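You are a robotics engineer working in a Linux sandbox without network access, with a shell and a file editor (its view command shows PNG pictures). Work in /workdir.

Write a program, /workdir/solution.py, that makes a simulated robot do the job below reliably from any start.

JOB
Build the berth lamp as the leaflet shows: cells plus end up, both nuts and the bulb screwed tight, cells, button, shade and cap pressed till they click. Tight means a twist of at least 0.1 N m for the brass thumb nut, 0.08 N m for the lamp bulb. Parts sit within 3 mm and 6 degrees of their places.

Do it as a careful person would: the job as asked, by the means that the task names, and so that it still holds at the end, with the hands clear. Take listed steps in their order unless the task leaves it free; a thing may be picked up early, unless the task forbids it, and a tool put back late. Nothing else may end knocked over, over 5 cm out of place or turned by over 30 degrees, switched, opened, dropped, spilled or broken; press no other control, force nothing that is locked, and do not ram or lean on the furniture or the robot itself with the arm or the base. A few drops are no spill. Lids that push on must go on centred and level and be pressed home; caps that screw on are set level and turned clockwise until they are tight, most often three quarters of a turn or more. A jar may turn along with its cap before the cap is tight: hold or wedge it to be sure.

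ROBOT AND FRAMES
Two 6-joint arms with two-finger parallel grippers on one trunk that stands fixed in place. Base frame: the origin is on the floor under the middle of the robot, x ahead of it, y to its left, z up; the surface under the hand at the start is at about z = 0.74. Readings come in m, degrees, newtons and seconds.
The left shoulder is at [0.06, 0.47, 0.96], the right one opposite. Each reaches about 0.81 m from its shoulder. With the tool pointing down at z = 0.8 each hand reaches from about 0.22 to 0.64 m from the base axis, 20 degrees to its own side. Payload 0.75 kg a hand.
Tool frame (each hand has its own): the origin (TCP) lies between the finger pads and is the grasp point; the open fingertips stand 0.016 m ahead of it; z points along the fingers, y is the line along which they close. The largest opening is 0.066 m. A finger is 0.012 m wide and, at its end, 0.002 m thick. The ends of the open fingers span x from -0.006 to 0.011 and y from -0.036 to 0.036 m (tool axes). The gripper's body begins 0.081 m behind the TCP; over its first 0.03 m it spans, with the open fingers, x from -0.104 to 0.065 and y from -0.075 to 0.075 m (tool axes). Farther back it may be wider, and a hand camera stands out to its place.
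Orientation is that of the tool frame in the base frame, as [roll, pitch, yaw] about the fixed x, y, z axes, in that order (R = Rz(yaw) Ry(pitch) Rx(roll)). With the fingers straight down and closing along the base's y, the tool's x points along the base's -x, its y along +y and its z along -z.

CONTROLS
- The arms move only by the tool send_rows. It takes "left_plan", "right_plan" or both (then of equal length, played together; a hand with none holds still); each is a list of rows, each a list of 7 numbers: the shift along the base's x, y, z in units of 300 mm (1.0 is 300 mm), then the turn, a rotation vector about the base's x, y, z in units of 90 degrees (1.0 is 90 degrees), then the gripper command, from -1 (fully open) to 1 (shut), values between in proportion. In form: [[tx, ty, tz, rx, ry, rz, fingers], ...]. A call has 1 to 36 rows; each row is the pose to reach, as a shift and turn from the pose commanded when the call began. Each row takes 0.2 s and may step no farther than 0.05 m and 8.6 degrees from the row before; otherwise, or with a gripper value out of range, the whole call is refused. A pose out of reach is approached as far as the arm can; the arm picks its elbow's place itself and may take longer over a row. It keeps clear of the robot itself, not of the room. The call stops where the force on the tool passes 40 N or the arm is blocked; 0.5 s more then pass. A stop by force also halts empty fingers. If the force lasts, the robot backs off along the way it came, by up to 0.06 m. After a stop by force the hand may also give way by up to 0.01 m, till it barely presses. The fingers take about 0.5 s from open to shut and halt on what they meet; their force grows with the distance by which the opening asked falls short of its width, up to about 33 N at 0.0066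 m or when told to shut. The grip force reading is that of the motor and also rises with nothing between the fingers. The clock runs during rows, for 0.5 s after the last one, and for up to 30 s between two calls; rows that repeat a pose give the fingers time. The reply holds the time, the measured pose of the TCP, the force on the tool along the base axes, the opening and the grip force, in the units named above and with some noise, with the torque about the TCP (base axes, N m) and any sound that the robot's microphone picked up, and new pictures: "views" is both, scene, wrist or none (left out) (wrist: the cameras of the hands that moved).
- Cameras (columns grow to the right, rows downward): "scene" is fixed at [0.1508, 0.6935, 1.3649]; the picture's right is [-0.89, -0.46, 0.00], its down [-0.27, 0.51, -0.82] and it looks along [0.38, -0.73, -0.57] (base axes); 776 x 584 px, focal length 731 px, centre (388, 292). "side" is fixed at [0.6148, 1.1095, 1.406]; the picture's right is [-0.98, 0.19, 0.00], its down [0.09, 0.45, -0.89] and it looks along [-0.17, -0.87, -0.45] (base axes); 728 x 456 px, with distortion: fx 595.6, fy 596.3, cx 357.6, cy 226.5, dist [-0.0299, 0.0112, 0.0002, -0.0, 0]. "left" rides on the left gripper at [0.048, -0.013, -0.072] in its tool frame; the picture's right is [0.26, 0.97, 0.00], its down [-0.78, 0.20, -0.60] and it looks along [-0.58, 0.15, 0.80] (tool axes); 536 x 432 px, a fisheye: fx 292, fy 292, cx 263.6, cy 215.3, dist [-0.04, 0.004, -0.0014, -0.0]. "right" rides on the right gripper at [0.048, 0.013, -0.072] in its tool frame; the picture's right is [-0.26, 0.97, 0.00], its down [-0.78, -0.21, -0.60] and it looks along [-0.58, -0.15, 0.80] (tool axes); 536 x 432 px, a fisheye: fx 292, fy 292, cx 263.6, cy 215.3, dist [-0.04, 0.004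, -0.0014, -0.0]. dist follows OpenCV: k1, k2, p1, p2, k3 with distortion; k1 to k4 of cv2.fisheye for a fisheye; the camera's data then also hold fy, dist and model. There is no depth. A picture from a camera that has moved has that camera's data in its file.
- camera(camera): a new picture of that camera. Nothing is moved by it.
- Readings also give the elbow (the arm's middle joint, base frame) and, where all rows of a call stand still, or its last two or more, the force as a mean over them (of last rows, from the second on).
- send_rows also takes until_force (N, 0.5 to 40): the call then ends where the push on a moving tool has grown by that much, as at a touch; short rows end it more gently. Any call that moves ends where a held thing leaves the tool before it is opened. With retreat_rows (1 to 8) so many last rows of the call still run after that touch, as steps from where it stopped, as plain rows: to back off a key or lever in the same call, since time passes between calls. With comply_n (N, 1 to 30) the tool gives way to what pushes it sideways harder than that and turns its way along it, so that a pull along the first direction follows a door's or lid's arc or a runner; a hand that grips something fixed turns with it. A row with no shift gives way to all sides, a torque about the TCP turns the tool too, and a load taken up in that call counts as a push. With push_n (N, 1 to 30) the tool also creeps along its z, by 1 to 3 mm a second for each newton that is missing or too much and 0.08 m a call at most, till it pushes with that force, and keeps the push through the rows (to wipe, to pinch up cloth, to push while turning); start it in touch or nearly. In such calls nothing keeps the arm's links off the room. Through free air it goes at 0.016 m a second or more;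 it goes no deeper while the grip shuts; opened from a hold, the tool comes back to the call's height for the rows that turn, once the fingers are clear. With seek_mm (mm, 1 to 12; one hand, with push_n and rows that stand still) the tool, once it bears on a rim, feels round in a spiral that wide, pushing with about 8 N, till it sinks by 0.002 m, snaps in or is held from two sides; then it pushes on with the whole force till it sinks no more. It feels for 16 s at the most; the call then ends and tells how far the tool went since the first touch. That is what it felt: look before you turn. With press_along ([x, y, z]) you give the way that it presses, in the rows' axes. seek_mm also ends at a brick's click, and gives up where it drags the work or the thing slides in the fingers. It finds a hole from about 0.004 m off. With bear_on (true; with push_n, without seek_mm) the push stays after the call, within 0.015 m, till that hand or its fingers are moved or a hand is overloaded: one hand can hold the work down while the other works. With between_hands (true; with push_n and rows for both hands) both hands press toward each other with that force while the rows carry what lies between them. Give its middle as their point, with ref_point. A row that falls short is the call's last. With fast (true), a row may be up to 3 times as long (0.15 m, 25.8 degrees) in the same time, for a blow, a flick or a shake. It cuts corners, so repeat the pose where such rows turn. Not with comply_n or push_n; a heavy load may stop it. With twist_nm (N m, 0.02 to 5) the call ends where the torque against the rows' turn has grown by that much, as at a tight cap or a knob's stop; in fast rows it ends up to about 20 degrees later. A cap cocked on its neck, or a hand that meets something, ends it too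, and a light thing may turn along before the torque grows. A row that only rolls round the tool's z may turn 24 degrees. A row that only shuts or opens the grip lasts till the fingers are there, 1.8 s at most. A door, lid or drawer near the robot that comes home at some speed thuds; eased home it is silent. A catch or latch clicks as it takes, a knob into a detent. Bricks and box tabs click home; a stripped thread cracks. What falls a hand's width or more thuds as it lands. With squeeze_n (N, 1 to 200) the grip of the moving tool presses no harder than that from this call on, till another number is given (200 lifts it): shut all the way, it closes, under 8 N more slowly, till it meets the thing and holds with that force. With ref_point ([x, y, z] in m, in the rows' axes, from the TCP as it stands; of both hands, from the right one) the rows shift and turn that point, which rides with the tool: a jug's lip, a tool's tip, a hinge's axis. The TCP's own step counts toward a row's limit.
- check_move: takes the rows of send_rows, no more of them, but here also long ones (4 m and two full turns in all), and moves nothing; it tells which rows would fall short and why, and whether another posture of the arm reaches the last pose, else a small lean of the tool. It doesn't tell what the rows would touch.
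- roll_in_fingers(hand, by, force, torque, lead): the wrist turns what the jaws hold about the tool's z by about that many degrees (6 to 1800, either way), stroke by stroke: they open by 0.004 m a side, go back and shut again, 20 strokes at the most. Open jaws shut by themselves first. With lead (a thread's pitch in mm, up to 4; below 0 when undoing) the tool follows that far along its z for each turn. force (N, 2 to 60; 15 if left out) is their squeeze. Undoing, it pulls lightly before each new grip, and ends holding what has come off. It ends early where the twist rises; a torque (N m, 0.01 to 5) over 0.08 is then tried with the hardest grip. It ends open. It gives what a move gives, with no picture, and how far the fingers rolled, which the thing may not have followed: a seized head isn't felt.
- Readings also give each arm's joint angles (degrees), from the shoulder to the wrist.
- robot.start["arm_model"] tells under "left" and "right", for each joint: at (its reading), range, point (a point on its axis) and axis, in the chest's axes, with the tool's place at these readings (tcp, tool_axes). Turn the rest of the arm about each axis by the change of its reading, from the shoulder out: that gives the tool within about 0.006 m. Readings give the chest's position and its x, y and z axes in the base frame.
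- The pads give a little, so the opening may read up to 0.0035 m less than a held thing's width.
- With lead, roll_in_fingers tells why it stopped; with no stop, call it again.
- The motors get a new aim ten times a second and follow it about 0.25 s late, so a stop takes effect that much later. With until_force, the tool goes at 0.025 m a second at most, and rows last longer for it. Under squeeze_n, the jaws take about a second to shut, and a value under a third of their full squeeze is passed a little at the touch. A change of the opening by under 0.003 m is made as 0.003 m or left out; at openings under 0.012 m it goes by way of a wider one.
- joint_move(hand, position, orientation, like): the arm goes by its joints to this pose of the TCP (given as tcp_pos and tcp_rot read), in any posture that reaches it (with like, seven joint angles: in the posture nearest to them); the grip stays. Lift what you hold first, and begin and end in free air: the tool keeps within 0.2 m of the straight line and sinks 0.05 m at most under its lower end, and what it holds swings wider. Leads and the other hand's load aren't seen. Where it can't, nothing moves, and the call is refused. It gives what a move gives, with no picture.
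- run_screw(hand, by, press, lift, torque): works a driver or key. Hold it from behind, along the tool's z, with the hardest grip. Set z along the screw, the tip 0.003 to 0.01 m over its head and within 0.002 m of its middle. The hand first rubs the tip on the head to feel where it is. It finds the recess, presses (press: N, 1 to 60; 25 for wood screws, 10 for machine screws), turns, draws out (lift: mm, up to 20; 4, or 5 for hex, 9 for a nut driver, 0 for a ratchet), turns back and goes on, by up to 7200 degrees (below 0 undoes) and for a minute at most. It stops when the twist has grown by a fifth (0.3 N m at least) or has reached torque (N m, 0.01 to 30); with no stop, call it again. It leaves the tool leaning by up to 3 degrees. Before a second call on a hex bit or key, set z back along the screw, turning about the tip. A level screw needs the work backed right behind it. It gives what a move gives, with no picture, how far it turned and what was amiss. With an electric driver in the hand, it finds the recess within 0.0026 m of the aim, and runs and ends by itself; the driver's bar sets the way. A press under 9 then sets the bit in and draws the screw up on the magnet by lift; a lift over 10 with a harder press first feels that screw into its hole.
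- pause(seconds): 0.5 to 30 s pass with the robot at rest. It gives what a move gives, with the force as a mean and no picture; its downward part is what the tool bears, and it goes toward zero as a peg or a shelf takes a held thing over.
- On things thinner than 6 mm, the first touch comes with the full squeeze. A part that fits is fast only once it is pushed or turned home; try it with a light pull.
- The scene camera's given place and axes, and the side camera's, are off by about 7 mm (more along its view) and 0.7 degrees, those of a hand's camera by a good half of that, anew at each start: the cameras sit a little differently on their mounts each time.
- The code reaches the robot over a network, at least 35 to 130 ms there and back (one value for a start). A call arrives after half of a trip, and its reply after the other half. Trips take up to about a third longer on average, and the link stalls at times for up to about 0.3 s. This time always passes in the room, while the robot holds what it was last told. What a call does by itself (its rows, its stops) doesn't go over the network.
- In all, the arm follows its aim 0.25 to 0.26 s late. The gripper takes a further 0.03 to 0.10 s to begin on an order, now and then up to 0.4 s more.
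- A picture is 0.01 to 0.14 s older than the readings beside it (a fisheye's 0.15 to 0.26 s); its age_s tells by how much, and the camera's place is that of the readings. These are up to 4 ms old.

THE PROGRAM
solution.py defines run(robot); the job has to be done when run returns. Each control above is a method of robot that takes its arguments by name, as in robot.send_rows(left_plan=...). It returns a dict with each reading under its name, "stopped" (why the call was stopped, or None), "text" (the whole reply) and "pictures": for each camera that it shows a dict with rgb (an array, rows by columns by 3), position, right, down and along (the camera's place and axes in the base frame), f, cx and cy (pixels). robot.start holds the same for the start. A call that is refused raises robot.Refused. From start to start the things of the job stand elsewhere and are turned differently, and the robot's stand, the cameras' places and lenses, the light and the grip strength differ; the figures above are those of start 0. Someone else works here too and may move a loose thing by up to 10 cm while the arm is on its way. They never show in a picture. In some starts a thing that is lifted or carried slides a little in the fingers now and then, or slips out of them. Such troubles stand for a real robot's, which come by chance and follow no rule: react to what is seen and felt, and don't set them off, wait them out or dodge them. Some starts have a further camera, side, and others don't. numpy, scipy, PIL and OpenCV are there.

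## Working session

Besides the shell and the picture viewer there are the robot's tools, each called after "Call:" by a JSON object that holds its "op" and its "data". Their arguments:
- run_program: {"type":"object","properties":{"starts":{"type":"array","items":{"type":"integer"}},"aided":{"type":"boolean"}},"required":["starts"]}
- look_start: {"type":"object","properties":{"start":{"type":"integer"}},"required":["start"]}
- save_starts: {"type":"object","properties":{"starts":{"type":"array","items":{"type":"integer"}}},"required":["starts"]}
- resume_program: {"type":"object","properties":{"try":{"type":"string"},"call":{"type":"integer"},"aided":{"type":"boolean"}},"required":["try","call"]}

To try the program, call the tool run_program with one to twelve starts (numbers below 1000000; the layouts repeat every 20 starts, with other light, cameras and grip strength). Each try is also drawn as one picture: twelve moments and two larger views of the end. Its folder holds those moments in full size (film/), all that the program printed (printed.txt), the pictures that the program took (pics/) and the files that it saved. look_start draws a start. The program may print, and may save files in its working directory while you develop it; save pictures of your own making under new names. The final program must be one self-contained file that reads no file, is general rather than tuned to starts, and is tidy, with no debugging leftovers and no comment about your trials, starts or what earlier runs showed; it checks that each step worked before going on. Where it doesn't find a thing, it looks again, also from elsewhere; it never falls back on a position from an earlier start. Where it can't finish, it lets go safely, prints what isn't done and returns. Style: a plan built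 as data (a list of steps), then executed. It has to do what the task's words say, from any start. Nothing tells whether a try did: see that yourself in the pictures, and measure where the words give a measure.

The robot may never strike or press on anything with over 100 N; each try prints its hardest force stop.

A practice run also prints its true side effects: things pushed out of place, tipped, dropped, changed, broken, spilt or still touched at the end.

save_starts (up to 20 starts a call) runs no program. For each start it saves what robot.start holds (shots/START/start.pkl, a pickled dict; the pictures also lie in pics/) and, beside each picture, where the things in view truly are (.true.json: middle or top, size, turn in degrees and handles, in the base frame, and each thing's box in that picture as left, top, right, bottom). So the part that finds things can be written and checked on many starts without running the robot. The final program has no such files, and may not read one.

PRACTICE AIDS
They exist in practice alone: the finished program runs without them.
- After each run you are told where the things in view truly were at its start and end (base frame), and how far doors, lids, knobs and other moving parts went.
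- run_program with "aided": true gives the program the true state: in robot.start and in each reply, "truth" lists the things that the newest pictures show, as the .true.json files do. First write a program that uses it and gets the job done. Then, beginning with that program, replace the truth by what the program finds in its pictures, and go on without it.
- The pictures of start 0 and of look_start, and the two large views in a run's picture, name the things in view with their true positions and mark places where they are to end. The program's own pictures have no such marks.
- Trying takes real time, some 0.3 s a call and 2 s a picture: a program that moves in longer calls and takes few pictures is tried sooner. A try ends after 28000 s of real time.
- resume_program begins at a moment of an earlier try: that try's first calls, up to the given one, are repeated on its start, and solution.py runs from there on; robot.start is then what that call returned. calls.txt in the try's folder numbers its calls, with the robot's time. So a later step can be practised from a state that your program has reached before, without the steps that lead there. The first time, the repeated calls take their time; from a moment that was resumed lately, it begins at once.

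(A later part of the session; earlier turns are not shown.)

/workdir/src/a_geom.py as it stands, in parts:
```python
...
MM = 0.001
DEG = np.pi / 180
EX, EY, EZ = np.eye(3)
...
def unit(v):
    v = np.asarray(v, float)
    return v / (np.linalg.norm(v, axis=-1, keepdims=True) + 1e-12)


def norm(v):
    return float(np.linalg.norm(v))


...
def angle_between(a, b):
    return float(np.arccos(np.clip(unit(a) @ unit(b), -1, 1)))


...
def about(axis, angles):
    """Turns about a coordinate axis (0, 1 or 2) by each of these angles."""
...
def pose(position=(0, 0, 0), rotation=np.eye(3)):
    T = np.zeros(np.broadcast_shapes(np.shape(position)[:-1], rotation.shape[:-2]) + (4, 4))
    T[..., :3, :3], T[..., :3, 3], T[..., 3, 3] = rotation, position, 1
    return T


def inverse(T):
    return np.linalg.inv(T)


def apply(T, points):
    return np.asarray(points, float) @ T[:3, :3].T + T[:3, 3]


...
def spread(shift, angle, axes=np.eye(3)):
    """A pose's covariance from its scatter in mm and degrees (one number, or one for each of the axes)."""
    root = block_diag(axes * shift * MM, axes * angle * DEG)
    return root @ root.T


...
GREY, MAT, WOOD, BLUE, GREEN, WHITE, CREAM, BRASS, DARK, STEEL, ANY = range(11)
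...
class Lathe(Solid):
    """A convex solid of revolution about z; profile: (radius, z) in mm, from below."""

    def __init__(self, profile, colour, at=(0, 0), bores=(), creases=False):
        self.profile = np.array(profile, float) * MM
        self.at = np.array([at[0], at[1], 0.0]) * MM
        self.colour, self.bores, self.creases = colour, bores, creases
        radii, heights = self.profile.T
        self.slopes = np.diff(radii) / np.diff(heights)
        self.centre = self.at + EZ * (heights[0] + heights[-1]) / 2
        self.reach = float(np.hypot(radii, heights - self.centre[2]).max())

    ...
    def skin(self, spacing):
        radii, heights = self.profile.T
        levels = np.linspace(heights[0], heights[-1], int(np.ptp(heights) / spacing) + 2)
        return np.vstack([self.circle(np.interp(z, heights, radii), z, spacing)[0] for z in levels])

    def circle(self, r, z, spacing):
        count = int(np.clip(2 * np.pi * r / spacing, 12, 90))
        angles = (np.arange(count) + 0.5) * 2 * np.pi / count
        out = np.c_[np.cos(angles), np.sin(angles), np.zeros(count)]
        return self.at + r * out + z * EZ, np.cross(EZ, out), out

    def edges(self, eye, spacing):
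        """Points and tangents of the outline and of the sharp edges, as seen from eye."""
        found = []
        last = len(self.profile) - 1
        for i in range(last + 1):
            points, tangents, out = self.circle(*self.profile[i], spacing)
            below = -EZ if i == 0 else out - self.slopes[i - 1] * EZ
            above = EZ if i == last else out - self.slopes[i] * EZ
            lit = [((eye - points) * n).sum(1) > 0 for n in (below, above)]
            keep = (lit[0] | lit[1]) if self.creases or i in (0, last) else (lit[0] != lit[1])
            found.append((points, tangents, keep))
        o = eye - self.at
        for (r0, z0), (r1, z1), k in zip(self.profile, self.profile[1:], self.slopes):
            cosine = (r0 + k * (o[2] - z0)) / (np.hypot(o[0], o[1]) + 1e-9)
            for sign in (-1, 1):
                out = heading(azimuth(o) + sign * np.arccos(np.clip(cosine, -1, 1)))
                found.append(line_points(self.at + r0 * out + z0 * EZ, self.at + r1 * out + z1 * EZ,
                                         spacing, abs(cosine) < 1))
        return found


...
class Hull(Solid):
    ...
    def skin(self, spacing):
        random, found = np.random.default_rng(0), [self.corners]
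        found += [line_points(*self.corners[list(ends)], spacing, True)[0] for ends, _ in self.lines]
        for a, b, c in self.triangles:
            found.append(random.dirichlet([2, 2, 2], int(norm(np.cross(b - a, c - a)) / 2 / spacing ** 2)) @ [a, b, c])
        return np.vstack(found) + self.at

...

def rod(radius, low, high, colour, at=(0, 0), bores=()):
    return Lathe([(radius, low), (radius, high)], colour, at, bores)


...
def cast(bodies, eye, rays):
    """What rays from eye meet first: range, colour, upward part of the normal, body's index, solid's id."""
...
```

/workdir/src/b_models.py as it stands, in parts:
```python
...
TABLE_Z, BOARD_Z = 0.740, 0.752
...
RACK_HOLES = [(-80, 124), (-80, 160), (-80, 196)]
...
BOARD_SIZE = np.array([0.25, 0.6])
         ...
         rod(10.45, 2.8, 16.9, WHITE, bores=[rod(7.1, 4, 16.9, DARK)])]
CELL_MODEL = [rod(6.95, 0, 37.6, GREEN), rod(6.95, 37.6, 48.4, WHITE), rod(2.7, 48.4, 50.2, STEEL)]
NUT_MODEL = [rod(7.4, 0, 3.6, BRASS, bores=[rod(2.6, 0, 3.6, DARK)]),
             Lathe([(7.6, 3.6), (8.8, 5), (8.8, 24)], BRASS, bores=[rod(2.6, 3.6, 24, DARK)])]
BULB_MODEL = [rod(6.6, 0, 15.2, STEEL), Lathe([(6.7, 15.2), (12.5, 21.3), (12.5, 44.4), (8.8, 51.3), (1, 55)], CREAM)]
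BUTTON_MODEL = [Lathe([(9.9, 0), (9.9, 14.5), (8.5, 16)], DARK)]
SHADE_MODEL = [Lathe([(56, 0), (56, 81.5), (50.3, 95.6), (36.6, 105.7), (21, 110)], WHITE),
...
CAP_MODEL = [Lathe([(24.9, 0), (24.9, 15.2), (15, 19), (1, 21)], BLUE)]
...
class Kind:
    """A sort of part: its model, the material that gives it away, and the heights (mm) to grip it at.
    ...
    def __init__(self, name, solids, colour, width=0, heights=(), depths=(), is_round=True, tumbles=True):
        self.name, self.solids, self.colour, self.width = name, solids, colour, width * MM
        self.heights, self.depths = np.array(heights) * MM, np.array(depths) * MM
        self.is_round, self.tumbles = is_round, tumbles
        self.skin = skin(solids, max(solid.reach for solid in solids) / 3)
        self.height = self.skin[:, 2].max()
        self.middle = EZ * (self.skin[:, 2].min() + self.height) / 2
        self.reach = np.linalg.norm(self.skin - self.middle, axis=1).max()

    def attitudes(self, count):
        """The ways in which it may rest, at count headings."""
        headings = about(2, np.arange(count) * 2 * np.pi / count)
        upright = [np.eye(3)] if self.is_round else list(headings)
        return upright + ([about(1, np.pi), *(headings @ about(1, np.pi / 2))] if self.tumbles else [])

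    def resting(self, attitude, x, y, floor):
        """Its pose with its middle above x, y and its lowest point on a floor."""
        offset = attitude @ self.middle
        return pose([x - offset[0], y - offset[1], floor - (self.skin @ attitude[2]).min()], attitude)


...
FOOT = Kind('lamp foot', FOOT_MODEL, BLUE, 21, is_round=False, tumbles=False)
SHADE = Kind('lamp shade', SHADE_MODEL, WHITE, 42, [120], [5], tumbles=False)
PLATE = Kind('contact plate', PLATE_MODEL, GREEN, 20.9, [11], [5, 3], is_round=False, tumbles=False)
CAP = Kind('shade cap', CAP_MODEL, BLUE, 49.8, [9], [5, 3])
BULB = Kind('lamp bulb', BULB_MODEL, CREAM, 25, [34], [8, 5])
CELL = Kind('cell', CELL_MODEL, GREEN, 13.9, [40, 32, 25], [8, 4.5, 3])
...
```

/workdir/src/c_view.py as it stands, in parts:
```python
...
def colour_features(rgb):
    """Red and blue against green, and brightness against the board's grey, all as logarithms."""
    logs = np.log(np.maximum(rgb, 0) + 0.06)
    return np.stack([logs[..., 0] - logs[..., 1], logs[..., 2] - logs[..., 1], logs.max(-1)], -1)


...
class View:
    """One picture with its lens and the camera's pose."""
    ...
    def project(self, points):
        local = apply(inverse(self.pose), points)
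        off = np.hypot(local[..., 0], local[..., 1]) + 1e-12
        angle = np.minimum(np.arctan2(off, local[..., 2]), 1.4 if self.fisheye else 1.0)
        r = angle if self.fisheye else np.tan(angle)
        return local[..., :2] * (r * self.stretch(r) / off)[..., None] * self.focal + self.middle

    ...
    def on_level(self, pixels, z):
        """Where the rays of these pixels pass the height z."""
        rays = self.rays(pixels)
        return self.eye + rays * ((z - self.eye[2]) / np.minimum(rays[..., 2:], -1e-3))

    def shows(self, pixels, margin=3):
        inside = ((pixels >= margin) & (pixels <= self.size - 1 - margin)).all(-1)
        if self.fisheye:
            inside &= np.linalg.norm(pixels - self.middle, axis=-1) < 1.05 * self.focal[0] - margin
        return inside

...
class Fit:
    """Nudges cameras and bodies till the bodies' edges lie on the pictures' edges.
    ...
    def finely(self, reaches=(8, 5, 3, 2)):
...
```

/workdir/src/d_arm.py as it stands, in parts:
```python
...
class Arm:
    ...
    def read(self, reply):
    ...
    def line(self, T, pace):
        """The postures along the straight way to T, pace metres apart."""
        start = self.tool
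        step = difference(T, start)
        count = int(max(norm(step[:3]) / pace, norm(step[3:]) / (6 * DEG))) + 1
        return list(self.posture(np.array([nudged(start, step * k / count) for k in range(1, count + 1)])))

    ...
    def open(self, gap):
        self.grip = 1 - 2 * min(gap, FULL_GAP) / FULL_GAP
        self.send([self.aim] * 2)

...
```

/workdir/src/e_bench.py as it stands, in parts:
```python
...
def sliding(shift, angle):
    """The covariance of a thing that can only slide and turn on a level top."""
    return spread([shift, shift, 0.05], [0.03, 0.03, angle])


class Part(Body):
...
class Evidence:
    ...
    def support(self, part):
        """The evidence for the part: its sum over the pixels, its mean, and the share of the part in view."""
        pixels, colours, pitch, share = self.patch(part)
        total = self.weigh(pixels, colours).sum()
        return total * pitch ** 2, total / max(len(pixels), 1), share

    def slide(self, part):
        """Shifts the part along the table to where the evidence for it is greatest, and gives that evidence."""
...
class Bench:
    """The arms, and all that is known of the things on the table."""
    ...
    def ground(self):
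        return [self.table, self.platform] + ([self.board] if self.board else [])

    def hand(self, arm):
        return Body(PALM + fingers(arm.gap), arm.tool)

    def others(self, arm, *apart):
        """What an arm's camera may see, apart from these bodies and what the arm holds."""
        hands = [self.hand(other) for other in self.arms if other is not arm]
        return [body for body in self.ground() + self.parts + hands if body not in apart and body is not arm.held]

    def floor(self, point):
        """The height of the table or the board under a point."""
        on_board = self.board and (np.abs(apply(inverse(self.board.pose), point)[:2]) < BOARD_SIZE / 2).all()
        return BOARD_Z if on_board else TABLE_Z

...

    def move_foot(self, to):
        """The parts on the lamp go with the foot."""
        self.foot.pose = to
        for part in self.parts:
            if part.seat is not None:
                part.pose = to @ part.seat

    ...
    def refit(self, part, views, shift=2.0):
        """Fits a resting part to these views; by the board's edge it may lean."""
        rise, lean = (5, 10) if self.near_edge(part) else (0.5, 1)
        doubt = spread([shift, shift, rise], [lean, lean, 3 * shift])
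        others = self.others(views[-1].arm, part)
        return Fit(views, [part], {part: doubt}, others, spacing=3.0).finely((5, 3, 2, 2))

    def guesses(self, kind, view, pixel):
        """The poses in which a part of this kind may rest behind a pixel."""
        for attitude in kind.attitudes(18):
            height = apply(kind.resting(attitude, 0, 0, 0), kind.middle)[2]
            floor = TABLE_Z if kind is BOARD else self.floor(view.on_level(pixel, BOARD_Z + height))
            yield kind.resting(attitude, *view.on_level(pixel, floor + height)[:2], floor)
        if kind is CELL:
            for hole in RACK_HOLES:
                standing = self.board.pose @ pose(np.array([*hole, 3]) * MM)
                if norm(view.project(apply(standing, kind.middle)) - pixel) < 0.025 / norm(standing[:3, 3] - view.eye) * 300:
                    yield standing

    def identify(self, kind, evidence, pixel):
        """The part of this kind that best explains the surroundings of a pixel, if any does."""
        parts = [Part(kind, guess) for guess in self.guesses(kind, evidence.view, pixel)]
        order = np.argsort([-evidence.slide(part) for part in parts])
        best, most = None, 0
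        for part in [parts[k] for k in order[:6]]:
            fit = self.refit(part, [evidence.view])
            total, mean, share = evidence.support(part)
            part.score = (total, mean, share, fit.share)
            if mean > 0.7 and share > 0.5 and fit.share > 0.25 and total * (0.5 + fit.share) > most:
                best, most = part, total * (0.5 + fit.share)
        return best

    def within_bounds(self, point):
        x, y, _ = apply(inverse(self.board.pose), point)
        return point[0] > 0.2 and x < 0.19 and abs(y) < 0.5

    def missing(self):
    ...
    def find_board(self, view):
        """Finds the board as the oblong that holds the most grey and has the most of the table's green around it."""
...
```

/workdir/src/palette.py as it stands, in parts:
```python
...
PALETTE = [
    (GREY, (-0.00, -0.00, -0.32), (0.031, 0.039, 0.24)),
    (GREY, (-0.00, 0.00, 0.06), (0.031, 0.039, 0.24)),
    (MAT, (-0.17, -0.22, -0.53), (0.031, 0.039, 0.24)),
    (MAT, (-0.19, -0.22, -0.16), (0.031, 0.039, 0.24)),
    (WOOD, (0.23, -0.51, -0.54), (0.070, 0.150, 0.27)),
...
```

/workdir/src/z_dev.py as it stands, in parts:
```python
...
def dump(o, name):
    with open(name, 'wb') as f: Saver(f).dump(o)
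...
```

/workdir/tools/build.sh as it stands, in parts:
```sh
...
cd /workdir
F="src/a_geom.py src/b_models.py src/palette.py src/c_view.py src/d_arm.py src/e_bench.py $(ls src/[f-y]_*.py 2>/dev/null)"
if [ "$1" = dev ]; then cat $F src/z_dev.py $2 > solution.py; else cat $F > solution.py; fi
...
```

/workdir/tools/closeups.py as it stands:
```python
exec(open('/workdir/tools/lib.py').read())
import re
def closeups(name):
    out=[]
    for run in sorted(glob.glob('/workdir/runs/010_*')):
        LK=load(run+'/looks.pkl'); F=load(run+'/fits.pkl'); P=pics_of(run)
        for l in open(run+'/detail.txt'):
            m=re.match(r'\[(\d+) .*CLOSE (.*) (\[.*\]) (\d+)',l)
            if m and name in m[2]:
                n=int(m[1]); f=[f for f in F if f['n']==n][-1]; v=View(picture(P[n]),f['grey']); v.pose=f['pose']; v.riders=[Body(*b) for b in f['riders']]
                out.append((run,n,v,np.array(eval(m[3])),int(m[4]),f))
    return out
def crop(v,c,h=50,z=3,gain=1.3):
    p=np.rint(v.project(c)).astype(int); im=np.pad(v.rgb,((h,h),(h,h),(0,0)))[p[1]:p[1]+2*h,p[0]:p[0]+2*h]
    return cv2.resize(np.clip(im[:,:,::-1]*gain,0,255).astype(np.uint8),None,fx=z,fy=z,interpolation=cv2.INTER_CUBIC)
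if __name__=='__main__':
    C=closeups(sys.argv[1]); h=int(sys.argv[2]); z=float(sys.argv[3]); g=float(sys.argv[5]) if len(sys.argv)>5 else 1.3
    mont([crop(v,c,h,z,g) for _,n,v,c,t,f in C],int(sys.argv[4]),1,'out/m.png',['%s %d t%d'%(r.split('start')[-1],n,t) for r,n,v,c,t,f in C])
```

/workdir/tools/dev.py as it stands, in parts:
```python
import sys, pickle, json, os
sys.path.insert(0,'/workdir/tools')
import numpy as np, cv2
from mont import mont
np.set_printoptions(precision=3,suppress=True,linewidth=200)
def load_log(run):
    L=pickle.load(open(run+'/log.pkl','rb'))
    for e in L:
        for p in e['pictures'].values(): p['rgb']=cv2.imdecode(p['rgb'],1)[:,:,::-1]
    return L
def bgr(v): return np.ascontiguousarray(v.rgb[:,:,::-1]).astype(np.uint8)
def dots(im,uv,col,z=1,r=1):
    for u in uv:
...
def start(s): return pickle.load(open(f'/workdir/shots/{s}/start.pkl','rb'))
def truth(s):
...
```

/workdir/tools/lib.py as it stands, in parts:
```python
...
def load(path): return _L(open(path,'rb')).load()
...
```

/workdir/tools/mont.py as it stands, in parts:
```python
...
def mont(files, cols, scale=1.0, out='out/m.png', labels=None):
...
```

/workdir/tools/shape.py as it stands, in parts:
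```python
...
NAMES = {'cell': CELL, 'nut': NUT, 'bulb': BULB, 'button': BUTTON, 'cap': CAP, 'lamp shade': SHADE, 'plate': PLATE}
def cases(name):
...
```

View /workdir/out/m.png

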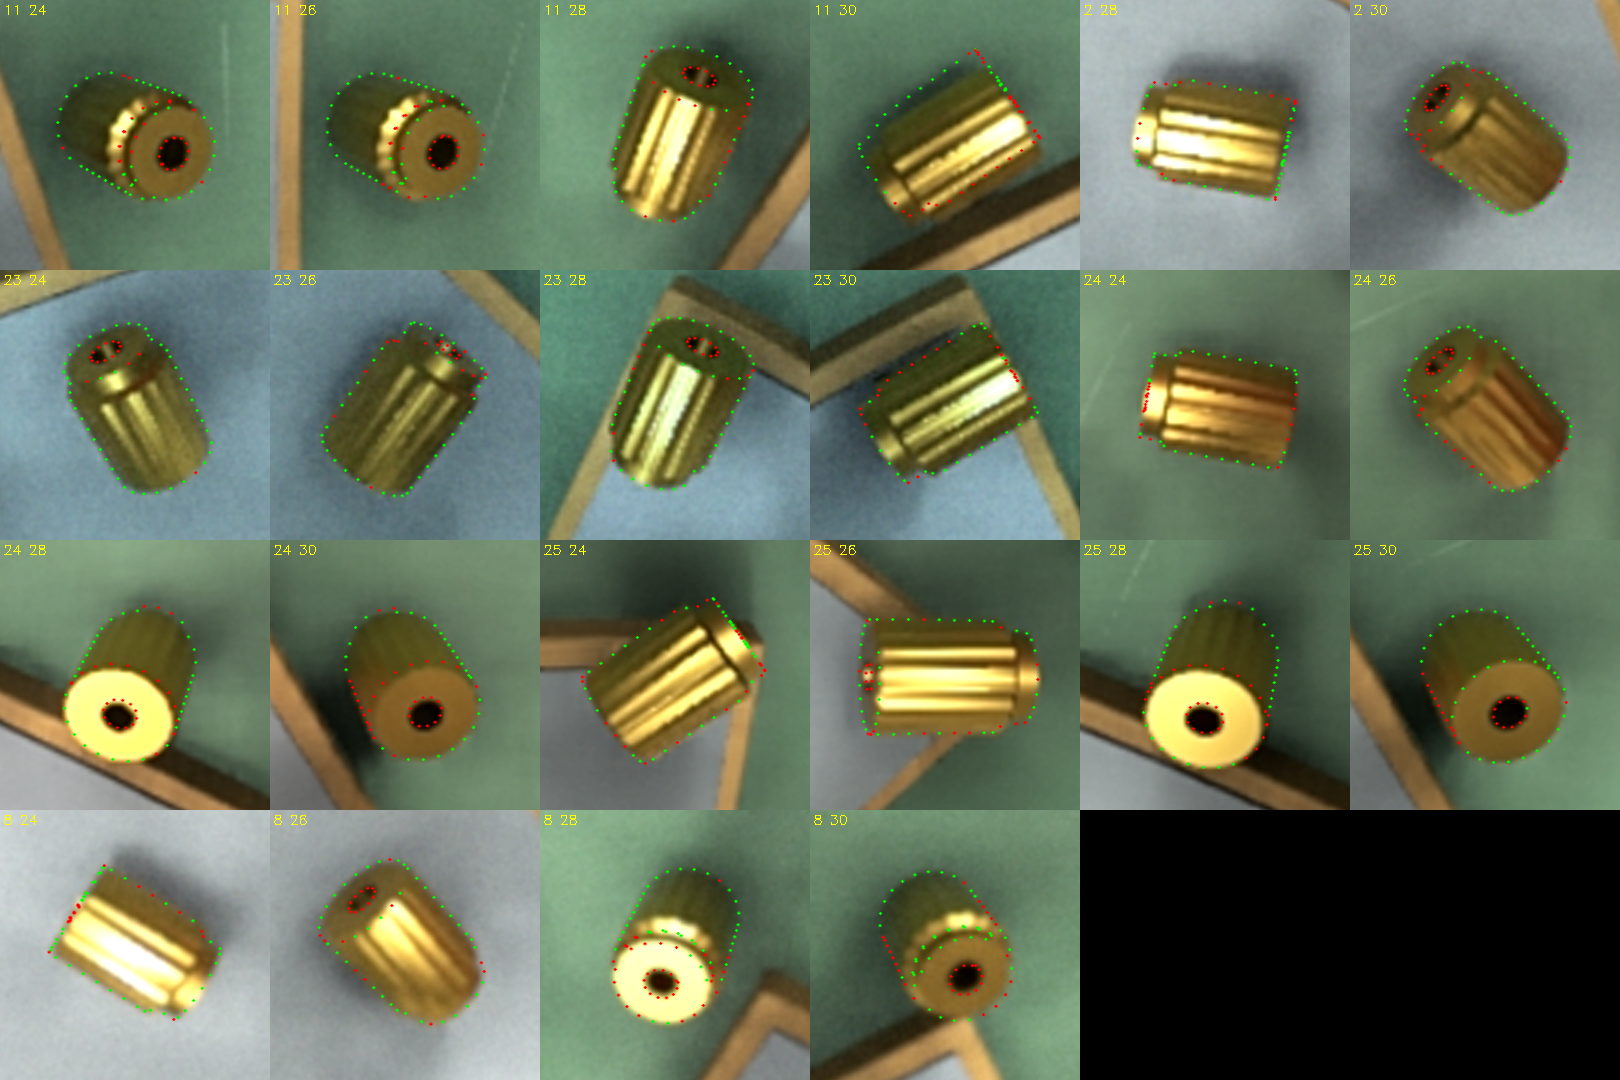

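```bash
cd /workdir; python - <<'E'
s=open('src/b_models.py').read()
s=s.replace("rod(2.6, 0, 3.6, DARK)","rod(2.6, 0, 3.6, BRASS)").replace("rod(2.6, 3.6, 24, DARK)","rod(2.6, 3.6, 24, BRASS)")
s=s.replace("BUTTON_MODEL = [Lathe([(9.9, 0), (9.9, 14.5), (8.5, 16)], DARK)]","BUTTON_MODEL = [rod(9.4, 0, 10, DARK, bores=[rod(3.3, 0, 10, DARK)]), Lathe([(9.9, 10), (9.9, 14.8), (8.8, 16)], DARK)]")
s=s.replace("(12.5, 44.4), (8.8, 51.3), (1, 55)]","(12.5, 44.4), (8.2, 55)]")
open('src/b_models.py','w').write(s)
E
python tools/shape.py button 40 3 6 2.5; cp out/m.png out/m1.png; python tools/shape.py bulb 80 1.5 6 1.1; cp out/m.png out/m2.png; python tools/shape.py cap 80 1.5 6;cp out/m.png out/m3.png; python tools/shape.py cell 80 1.5 6;  python -c "
import cv2,numpy as np
cv2.imwrite('out/m.png',np.vstack([cv2.imread('out/'+f) for f in ('m1.png','m2.png','m3.png','m.png')]))"
```

```text
11 55 err [ 1.58 -1.53 -0.3 ] tilt 90 / 90 az 101 [3200.72    1.86    1.      0.51] 0.2s
11 57 err [ 1.47  0.44 -0.24] tilt 90 / 90 az -164 [3578.95    2.11    1.      0.63] 0.2s
2 55 err [0.35 0.4  0.09] tilt 0 / 180 az 100 [3526.74    2.04    1.      0.76] 0.2s
2 57 err [0.2  0.29 0.04] tilt 0 / 180 az 180 [3207.32    1.93    1.      0.65] 0.2s
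23 55 err [ 0.54 -0.6   0.09] tilt 0 / 0 az 63 [2651.42    1.65    1.      0.83] 0.2s
23 57 err [ 0.36 -0.39  0.02] tilt 0 / 0 az -169 [3175.89    2.02    1.      0.74] 0.2s
24 55 none 0
24 57 none 0
25 55 err [-0.32  0.79  0.05] tilt 0 / 180 az 137 [2857.65    1.78    1.      0.63] 0.2s
25 57 err [-0.18  0.43  0.08] tilt 0 / 180 az -4 [3214.34    2.      1.      0.74] 0.2s
8 55 err [ 0.22 -0.37  0.02] tilt 0 / 0 az 134 [3161.74    1.79    1.      0.74] 0.2s
8 57 err [-0.12  0.17  0.05] tilt 0 / 0 az -173 [3340.65    1.94    1.      0.75] 0.2s
11 59 err [-1.76  1.14 -0.95] tilt 90 / 90 az 159 [6508.85    1.41    1.      0.52] 0.2s
2 59 err [-1.4  -0.08  0.16] tilt 90 / 90 az 168 [9320.57    1.96    1.      0.34] 0.2s
23 59 err [-0.73  0.58 -0.88] tilt 92 / 90 az 138 [7901.42    1.72    1.      0.54] 0.2s
24 59 err [ 0.04 -0.93  0.02] tilt 87 / 90 az -107 [8853.29    1.95    1.      0.49] 0.2s
25 60 err [-1.91 -0.71 -0.95] tilt 90 / 90 az -144 [8836.84    2.11    1.      0.43] 0.2s
8 59 err [ 0.    3.11 -3.47] tilt 95 / 90 az 24 [9219.91    1.97    1.      0.39] 0.2s
11 51 none 1
2 51 err [ 0.35 -1.09 -4.11] tilt 179 / 0 az -95 [19050.09     2.16     1.       0.44] 0.2s
23 51 err [ 0.52  4.5  -8.23] tilt 172 / 21 az 83 [18144.95     2.28     1.       0.32] 0.2s
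24 51 err [-0.02 -0.14  0.48] tilt 0 / 0 az 77 [18589.81     2.2      1.       0.28] 0.2s
25 51 err [-0.24 -0.01  0.48] tilt 0 / 0 az 37 [17340.89     2.16     1.       0.63] 0.2s
8 51 err [ 0.16 -0.82 -4.63] tilt 179 / 0 az -130 [18828.56     2.17     1.       0.4 ] 0.2s
11 32 err [-0.39 -0.89 -0.32] tilt 90 / 90 az -133 [4966.81    1.77    1.      0.5 ] 0.2s
11 34 none 1
11 36 err [ 0.54 -0.38 -0.43] tilt 93 / 90 az 5 [4345.43    1.44    1.      0.71] 0.2s
2 32 err [ 0.07  0.22 -0.31] tilt 90 / 90 az 38 [5324.06    2.03    1.      0.62] 0.2s
2 34 err [ 0.49 -0.62 -0.85] tilt 90 / 90 az 93 [4440.71    1.83    1.      0.68] 0.2s
2 36 err [ 0.29  0.08 -0.41] tilt 90 / 90 az -147 [4455.39    1.73    1.      0.54] 0.2s
23 32 err [-0.08  0.1  -0.29] tilt 90 / 90 az 87 [4783.19    1.8     1.      0.69] 0.2s
23 34 err [ 0.02 -0.12  0.14] tilt 0 / 0 az -85 [3015.38    1.63    0.92    0.62] 0.2s
23 36 err [-0.56 -0.64 -0.39] tilt 90 / 90 az -82 [4456.84    1.58    1.      0.5 ] 0.2s
24 32 err [ 0.7  -0.43 -0.38] tilt 90 / 90 az -31 [4266.69    1.62    1.      0.62] 0.2s
24 34 err [-0.05  0.36 -0.25] tilt 90 / 90 az 95 [3599.96    1.37    1.      0.61] 0.2s
24 36 err [-0.43 -0.55 -0.22] tilt 90 / 90 az 155 [4467.76    1.63    1.      0.67] 0.2s
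25 32 err [ 0.41  0.41 -0.21] tilt 90 / 90 az 75 [5221.68    1.74    1.      0.71] 0.2s
25 34 err [ 0.3  -1.96 -2.88] tilt 0 / 0 az -160 [2775.41    1.37    0.94    0.52] 0.2s
25 36 err [ 0.56 -0.9  -0.48] tilt 90 / 90 az 24 [4897.5     1.5     1.      0.67] 0.2s
8 32 err [ 0.26  0.23 -0.13] tilt 90 / 90 az 134 [5408.87    2.05    1.      0.54] 0.2s
8 34 err [ 0.6  -1.59 -2.15] tilt 76 / 75 az 0 [4724.45    1.79    1.      0.53] 0.2s
8 36 err [ 0.71 -1.68 -1.86] tilt 89 / 90 az -5 [5030.3     1.8     1.      0.65] 0.2s
```

View /workdir/out/m.png

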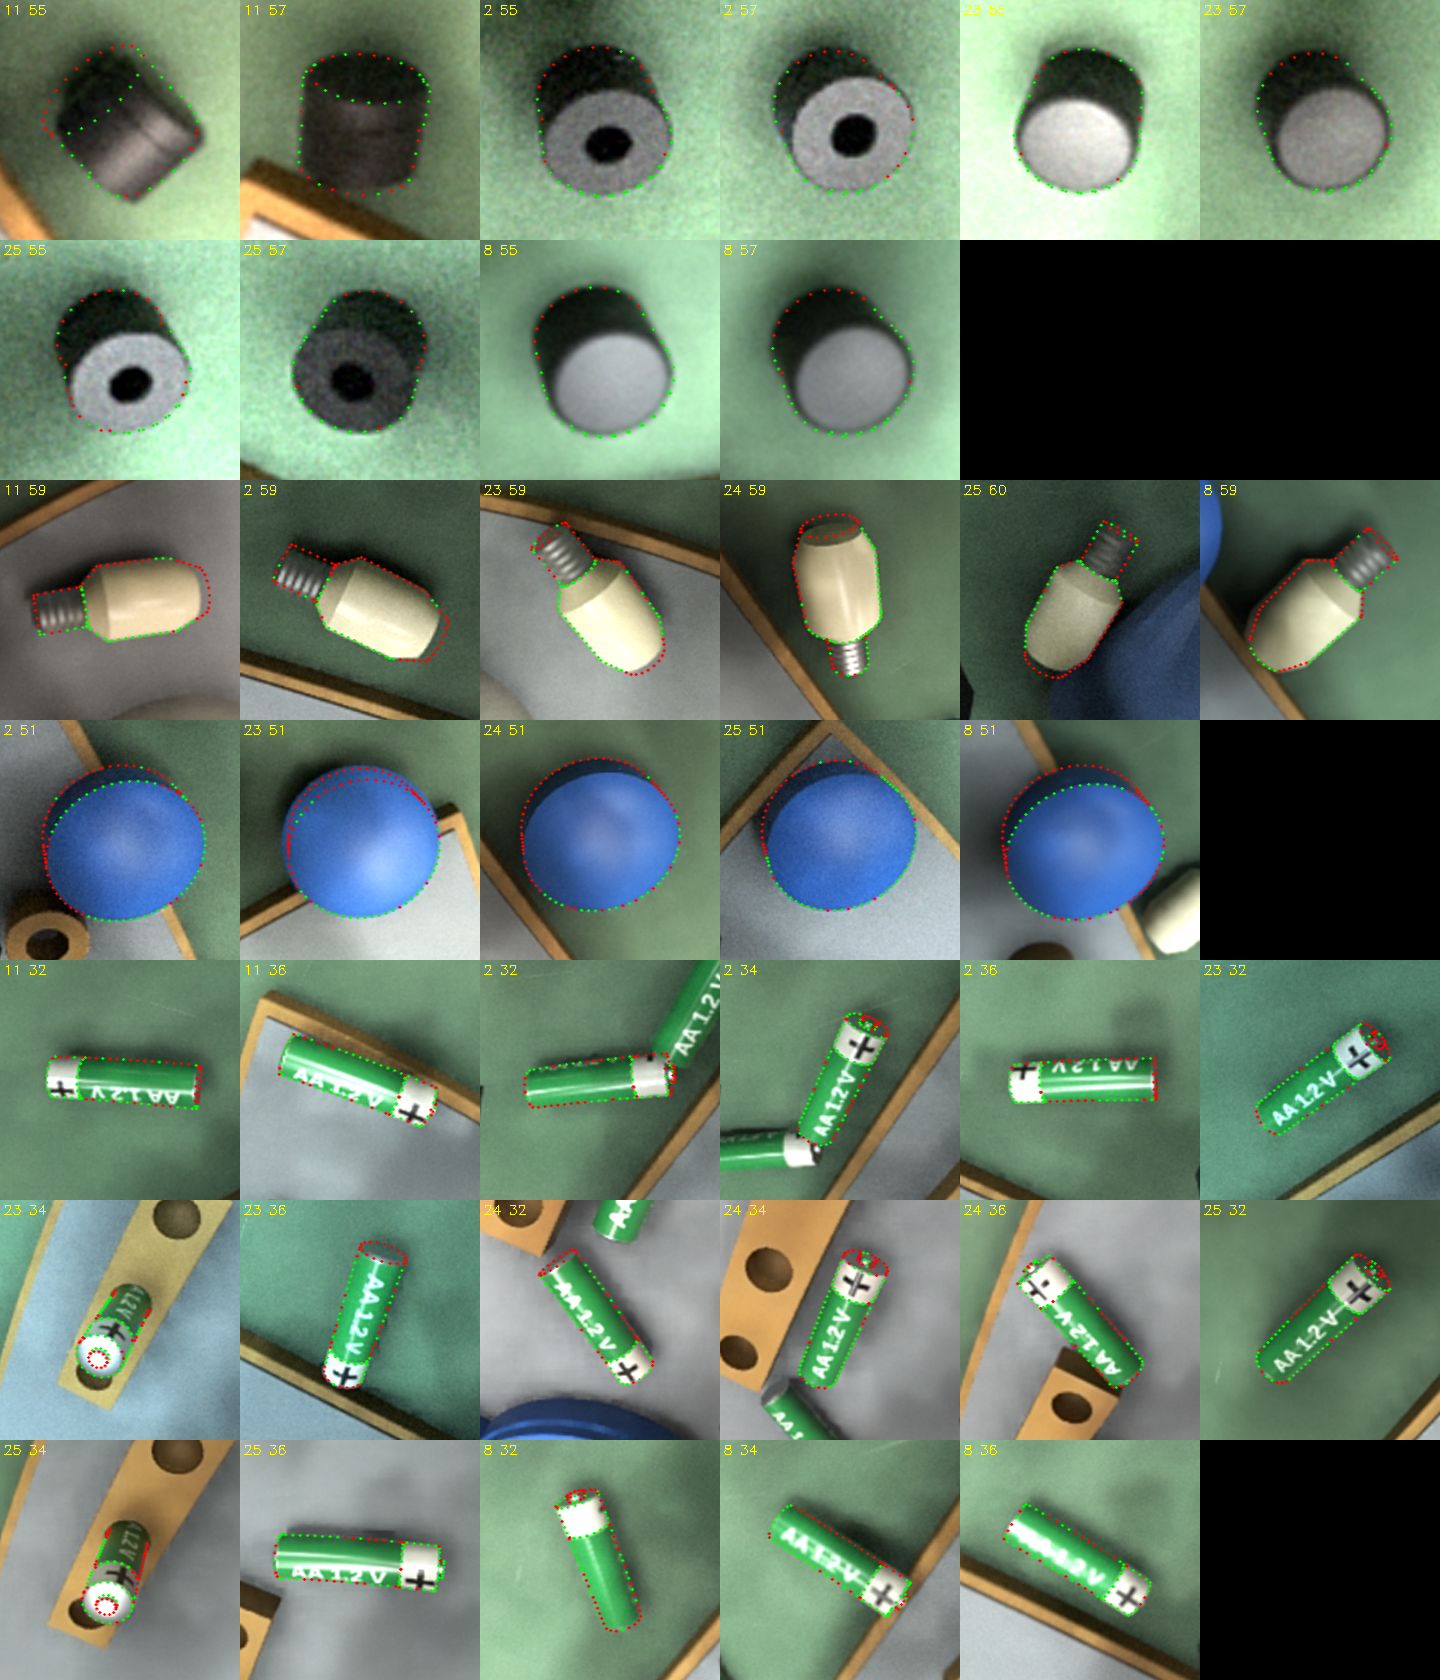

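```bash
cd /workdir; python - <<'E'
exec(open('/workdir/tools/closeups.py').read().split("if __name__")[0])
# resample the bulb/cap close-ups onto a plane through the part's axis facing the camera (1 px = 0.1 mm), with a mm grid
ims=[];lab=[]
for name,rng in (('bulb',(-8,60,16)),):
    P={(r,n):T for r,n,T in pickle.load(open('out/pose_%s.pkl'%name,'rb'))}
    for run,n,v,c,t,f in closeups(name):
        T=P[run,n]; a=T[:3,2]; side=unit(np.cross(a,v.eye-T[:3,3]))
        zz,rr=np.meshgrid(np.arange(rng[0],rng[1],.1),np.arange(-rng[2],rng[2],.1))
        px=v.project(T[:3,3]+zz[...,None]*MM*a+rr[...,None]*MM*side).astype(np.float32)
        im=np.clip(cv2.remap(v.rgb,px[...,0],px[...,1],cv2.INTER_CUBIC)[:,:,::-1]**.7*5.5,0,255).astype(np.uint8).copy()
        for z in range(0,60,5): cv2.line(im,((z-rng[0])*10,0),((z-rng[0])*10,20+15*(z%10==0)),(0,255,255),1); cv2.circle(im,((z-rng[0])*10,160),2,(0,0,255),-1)
        ims.append(im); lab.append('%s view %.0f'%(run[-3:],angle_between(a,v.eye-c)/DEG))
mont(ims,2,1,'out/m.png',lab)
E
```

```text
<stdin>:10: RuntimeWarning: invalid value encountered in power
<stdin>:10: RuntimeWarning: invalid value encountered in cast
```

View /workdir/out/m.png

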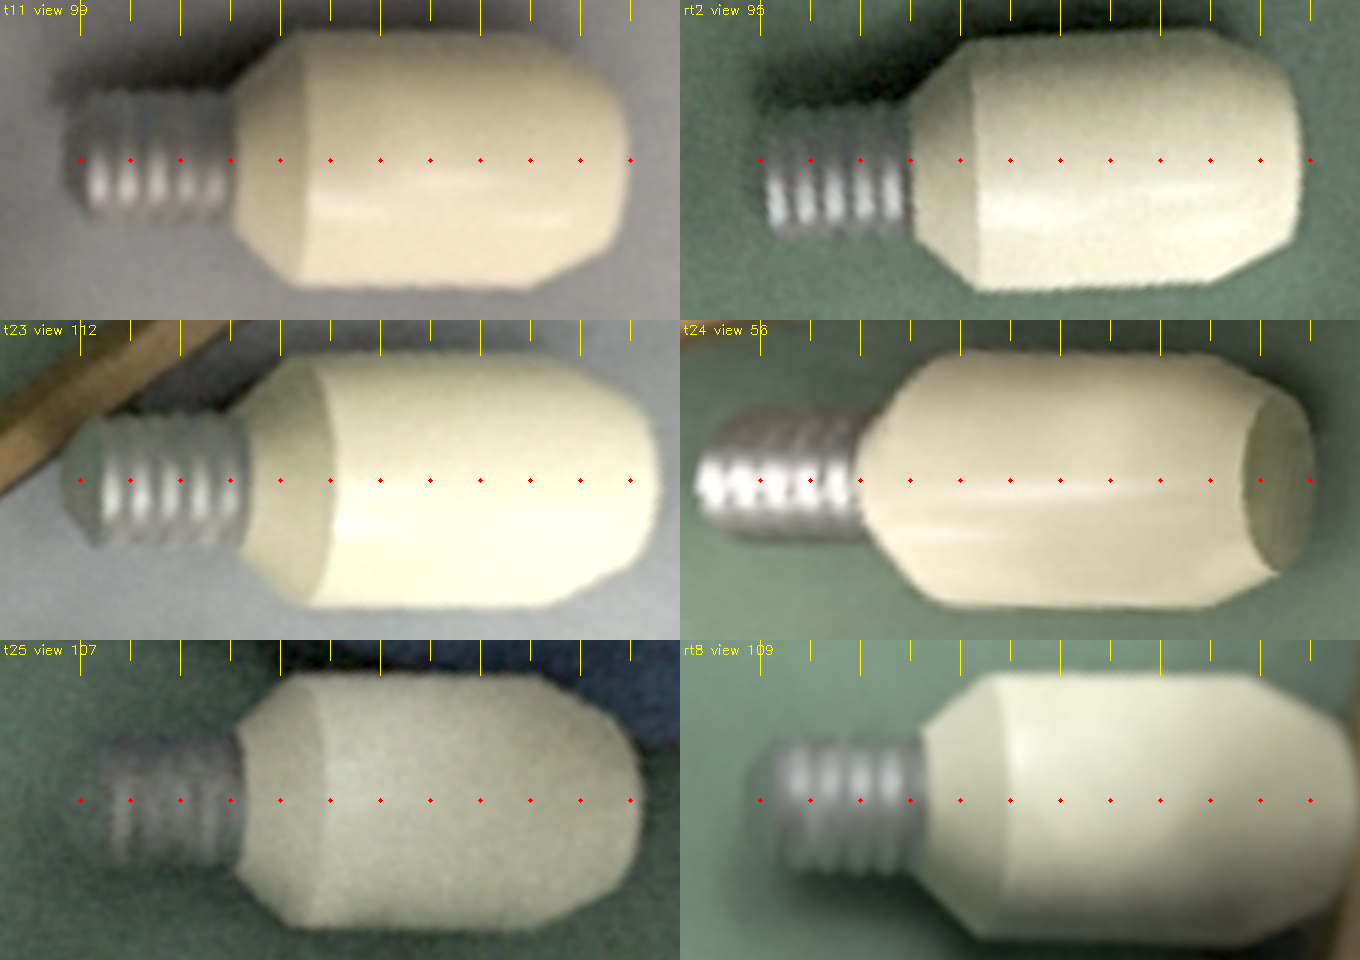

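```bash
cd /workdir; python - <<'E'
s=open('src/b_models.py').read()
s=s.replace("BULB_MODEL = [rod(6.6, 0, 15.2, STEEL), Lathe([(6.7, 15.2), (12.5, 21.3), (12.5, 44.4), (8.2, 55)], CREAM)]","BULB_MODEL = [rod(6.45, 0, 15, STEEL), Lathe([(6.7, 15), (12.5, 21.3), (12.5, 44.5), (8.6, 52.8)], CREAM)]")
s=s.replace("BUTTON_MODEL = [rod(9.4, 0, 10, DARK, bores=[rod(3.3, 0, 10, DARK)]), Lathe([(9.9, 10), (9.9, 14.8), (8.8, 16)], DARK)]","BUTTON_MODEL = [rod(9.6, 0, 16, DARK)]")
s=s.replace("CAP = Kind('shade cap', CAP_MODEL, BLUE, 49.8, [9], [5, 3])","CAP = Kind('shade cap', CAP_MODEL, BLUE, 49.8, [9], [5, 3], tumbles=False)")
s=s.replace("CELL_MODEL = [rod(6.95, 0, 37.6, GREEN),","CELL_MODEL = [rod(6.95, 0, 0.5, STEEL), rod(6.95, 0.5, 37.6, GREEN),")
s=s.replace("self.skin = skin(solids, max(solid.reach for solid in solids) / 3)","self.skin = skin(solids, max(solid.reach for solid in solids) / 4)")
open('src/b_models.py','w').write(s)
s=open('src/a_geom.py').read()
s=s.replace("at=(0, 0), bores=(), creases=False):","at=(0, 0), bores=()):").replace("self.colour, self.bores, self.creases = colour, bores, creases","self.colour, self.bores = colour, bores")
s=s.replace('''            lit = [((eye - points) * n).sum(1) > 0 for n in (below, above)]
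            keep = (lit[0] | lit[1]) if self.creases or i in (0, last) else (lit[0] != lit[1])
            found.append((points, tangents, keep))''','''            found.append((points, tangents, np.any([((eye - points) * n).sum(1) > 0 for n in (below, above)], 0)))''')
open('src/a_geom.py','w').write(s)
s=open('src/e_bench.py').read()
i=s.index('    def floor(self'); j=s.index('    def move_foot')
s=s[:i]+'''    def floor(self, points):
        """The height of the table or the board under points."""
        on_board = (np.abs(apply(inverse(self.board.pose), points)[..., :2]) < BOARD_SIZE / 2).all(-1)
        return np.where(on_board, BOARD_Z, TABLE_Z)

    def near_edge(self, part):
        return np.ptp(self.floor(apply(part.pose, part.kind.skin * 1.2))) > 0

    def settled(self, part):
        """The part sunk as low as tipping it a little lets it, as when it leans on the board's edge."""
        angles = np.arange(-24, 25, 3) * DEG
        tips = (about(0, angles)[:, None] @ about(1, angles)).reshape(-1, 3, 3) @ part.pose[:3, :3]
        points = (part.kind.skin - part.kind.middle) @ np.swapaxes(tips, 1, 2)
        heights = (self.floor(part.middle + points) - points[..., 2]).max(1)
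        middle = np.r_[part.middle[:2], heights.min()]
        return Part(part.kind, pose(middle, tips[heights.argmin()]) @ pose(-part.kind.middle))

'''+s[j:]
i=s.index('    def guesses'); j=s.index('    def within_bounds')
s=s[:i]+'''    def guesses(self, kind, view, pixel):
        """The ways in which a part of this kind may rest behind a pixel."""
        for attitude in kind.attitudes(18):
            height = apply(kind.resting(attitude, 0, 0, 0), kind.middle)[2]
            floor = self.floor(view.on_level(pixel, BOARD_Z + height))
            yield Part(kind, kind.resting(attitude, *view.on_level(pixel, floor + height)[:2], floor))

    def identify(self, kind, evidence, pixel):
        """The part of this kind that best explains the surroundings of a pixel, if any does."""
        view = evidence.view
        parts = sorted(self.guesses(kind, view, pixel), key=lambda part: -evidence.slide(part))[:6]
        for part in [part for part in parts[:3] if self.near_edge(part)]:
            for _ in range(2):
                part = self.settled(part)
                evidence.slide(part)
            parts.append(part)
        if kind is CELL:
            racked = [Part(CELL, self.board.pose @ pose(np.array([*hole, 3]) * MM)) for hole in RACK_HOLES]
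            parts += [part for part in racked if norm(view.on_level(pixel, part.middle[2]) - part.middle) < 0.03]
        best, most = None, 0
        for part in parts:
            fit = self.refit(part, [view])
            total, mean, share = evidence.support(part)
            part.score = (total, mean, share, fit.share)
            if mean > 0.7 and share > 0.5 and fit.share > 0.25 and total * (0.5 + fit.share) > most:
                best, most = part, total * (0.5 + fit.share)
        return best

'''+s[j:]
open('src/e_bench.py','w').write(s)
E
for k in nut button bulb cap cell "lamp shade" plate; do python tools/shape.py "$k" 80 1.5 6 > "out/shape_$k.txt"; done; cat out/shape_{bulb,cap,"lamp shade",plate}.txt
```

```text
11 59 err [-0.95  0.73 -0.83] tilt 90 / 90 az 159 [6498.74    1.46    1.      0.53] 0.2s
2 59 err [-0.66  0.76  0.13] tilt 90 / 90 az 175 [9634.07    2.07    1.      0.36] 0.2s
23 59 err [ 0.1   0.63 -1.69] tilt 92 / 90 az 138 [7728.04    1.79    1.      0.65] 0.3s
24 59 err [ 0.28 -0.19  0.37] tilt 90 / 90 az -107 [9119.87    2.06    1.      0.48] 0.2s
25 60 err [-1.21 -0.04 -0.78] tilt 90 / 90 az -144 [8742.81    2.14    1.      0.45] 0.2s
8 59 err [-0.05  2.   -2.1 ] tilt 92 / 90 az 21 [9411.59    2.03    1.      0.48] 0.2s
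11 51 none 1
2 51 err [ 0.22 -0.18  0.43] tilt 0 / 0 az -109 [18981.13     2.19     1.       0.41] 0.1s
23 51 err [ 0.02 -0.6   0.07] tilt 20 / 21 az -92 [19289.98     2.28     1.       0.42] 0.1s
24 51 err [-0.04 -0.29  0.55] tilt 0 / 0 az -99 [18581.42     2.19     1.       0.32] 0.1s
25 51 err [-0.25 -0.04  0.5 ] tilt 0 / 0 az -8 [17282.76     2.16     1.       0.6 ] 0.1s
8 51 err [ 0.21 -0.37  0.6 ] tilt 0 / 0 az 8 [18729.37     2.19     1.       0.42] 0.1s
11 53 err [ 0.25  0.26 -0.24] tilt 0 / 0 az -91 [24948.25     0.98     0.99     0.57] 0.1s
2 53 none 2
23 53 none 0
24 53 err [0.37 0.17 0.28] tilt 0 / 0 az 135 [27773.77     1.06     0.99     0.92] 0.1s
25 53 err [ 0.21  0.51 -0.57] tilt 0 / 0 az -58 [23175.42     0.91     1.       0.86] 0.1s
8 53 none 1
11 38 err [0.06 0.44 0.62] tilt 0 / 0 az 48 [36547.88     2.03     1.       0.74] 0.2s
2 38 err [0.06 0.3  0.58] tilt 0 / 0 az 51 [30466.86     1.91     1.       0.68] 0.2s
23 38 err [0.02 0.21 0.73] tilt 0 / 0 az 43 [34812.26     1.96     1.       0.68] 0.2s
24 38 err [ 0.11 -0.11  0.41] tilt 0 / 0 az 39 [33664.07     1.95     1.       0.73] 0.2s
25 38 err [ 0.   -0.04  0.41] tilt 0 / 0 az 65 [36160.03     1.86     1.       0.72] 0.2s
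8 38 err [0.1  0.23 0.53] tilt 0 / 0 az 19 [31831.48     1.9      1.       0.55] 0.2s
```

```bash
cd /workdir; cat > tools/pal3.py <<'E'
# labelled colours from run 010 and the saved starts -> out/colours.pkl
exec(open('/workdir/tools/shape.py').read().split("if __name__")[0])
def labelled(v,bodies,pitch=2):
    W,H=v.size; g=np.mgrid[0:H:pitch,0:W:pitch][::-1].reshape(2,-1).T; shape=(-(-H//pitch),-(-W//pitch))
    col=np.where(v.shows(g),v.cast(bodies,g)[1],ANY); C=col.reshape(shape).astype(np.uint8)
    pure=lambda k:(cv2.erode(C,np.ones((k,k)))==cv2.dilate(C,np.ones((k,k)))).ravel()
    X=v.on_level(g,.74); ok=pure(3)&(col!=ANY)&((col!=MAT)|((X[:,0]>.27)&(X[:,0]<.69)&(X[:,1]<.38)&(X[:,1]>-.4)))
    nearany=cv2.dilate(np.uint8(C==ANY),np.ones((9,9))).ravel()>0
    ok&=~nearany&(~pure(7)|(np.random.rand(len(g))<np.where(np.isin(col,(MAT,GREY)),.03,.3)))
    g,col=g[ok],col[ok]; w=1/np.sqrt(np.bincount(col,minlength=11)[col]+30)
    return colour_features(v.image[g[:,1],g[:,0]]),col,w
D=[]
for name,kind in NAMES.items():
    P={(r,n):T for r,n,T in pickle.load(open('out/pose_%s.pkl'%name,'rb'))}
    for run,n,v,c,t,b in cases(name):
        if (run,n) in P: p=Part(kind,P[run,n])
        elif kind in(CAP,SHADE): p=Part(kind,pose([*c[:2],b.floor(c)]))
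        else: continue
        b.refit(p,[v]); D.append(labelled(v,b.others(v.arm)+[p]))
class R: pass
for s in range(20):
    r=R(); r.start=start(s); b=Bench(r); v=View(r.start['pictures']['scene']); v.doubt=spread(7,.7); b.find_board(v)
    T=truth(s); o=np.array([.603,-.02,.752]) if s==15 else np.r_[[t for t in T if t['name']=='lamp parts board'][0]['centre'][:2],.752]
    B=[Part(FOOT,b.board.pose@pose(-.005*EX)),Part(PLATE,b.board.pose@pose([.04,.16,0],about(2,12*DEG)))]
    B+=[Part(k,b.board.pose@pose(np.r_[t['centre'][:2],t['foot_top_z'][0]]-o)) for t in T for n,k in(('lamp shade',SHADE),('shade cap',CAP)) if t['name']==n and t['tilt']<3]
    Fit([v],B,{p:sliding(2,2) for p in B},b.ground()).finely()
    D.append(labelled(v,b.ground()+B+[b.hand(a) for a in b.arms],1))
pickle.dump([np.concatenate(x) for x in zip(*D)],open('out/colours.pkl','wb'))
E
time python tools/pal3.py; cat > tools/pal4.py <<'E'
exec(open('/workdir/tools/lib.py').read())
F,C,W=pickle.load(open('out/colours.pkl','rb')); N='GREY MAT WOOD BLUE GREEN WHITE CREAM BRASS DARK STEEL'.split(); ims=[]
for c in range(10):
    m=C==c; row=[]
    for k in (0,1):
        h=np.histogram2d(F[m,2],F[m,k],[150,200],[[-2.8,1],[-1.3,.9]],weights=W[m])[0][::-1]; h=np.log1p(h/h.max()*100); im=cv2.applyColorMap((h/h.max()*255).astype(np.uint8),cv2.COLORMAP_INFERNO); im=cv2.resize(im,None,fx=1.6,fy=1.6)
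        for cc,mu,sd in PALETTE:
            if cc==c: cv2.ellipse(im,(int((mu[k]+1.3)/2.2*320),int((1-mu[2])/3.8*240)),(int(sd[k]*2.65/2.2*320),int(sd[2]*2.65/3.8*240)),0,0,360,(0,255,0),1)
        row.append(im)
    ims.append(np.hstack(row))
mont(ims,3,1,'out/m.png',N)
E
python tools/pal4.py
```

```text
Traceback (most recent call last):
  File "/workdir/tools/pal3.py", line 2, in <module>
    exec(open('/workdir/tools/shape.py').read().split("if __name__")[0])
    ~~~~^^^^^^^^^^^^^^^^^^^^^^^^^^^^^^^^^^^^^^^^^^^^^^^^^^^^^^^^^^^^^^^^
  File "<string>", line 2
    exec(open('/workdir/tools/closeups.py').read().split("
                                                         ^
SyntaxError: unterminated string literal (detected at line 2)

real	0m0.035s
user	0m0.034s
sys	0m0.000s
Traceback (most recent call last):
  File "/workdir/tools/pal4.py", line 2, in <module>
    F,C,W=pickle.load(open('out/colours.pkl','rb')); N='GREY MAT WOOD BLUE GREEN WHITE CREAM BRASS DARK STEEL'.split(); ims=[]
                      ~~~~^^^^^^^^^^^^^^^^^^^^^^^^
FileNotFoundError: [Errno 2] No such file or directory: 'out/colours.pkl'
```

```bash
cd /workdir; sed -i 's/\.split("if __name__")\[0\]/.split("\\nif __name__")[0]/' tools/pal3.py; time python tools/pal3.py && python tools/pal4.py
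```

```text
real	0m19.799s
user	0m36.718s
sys	0m0.534s
```

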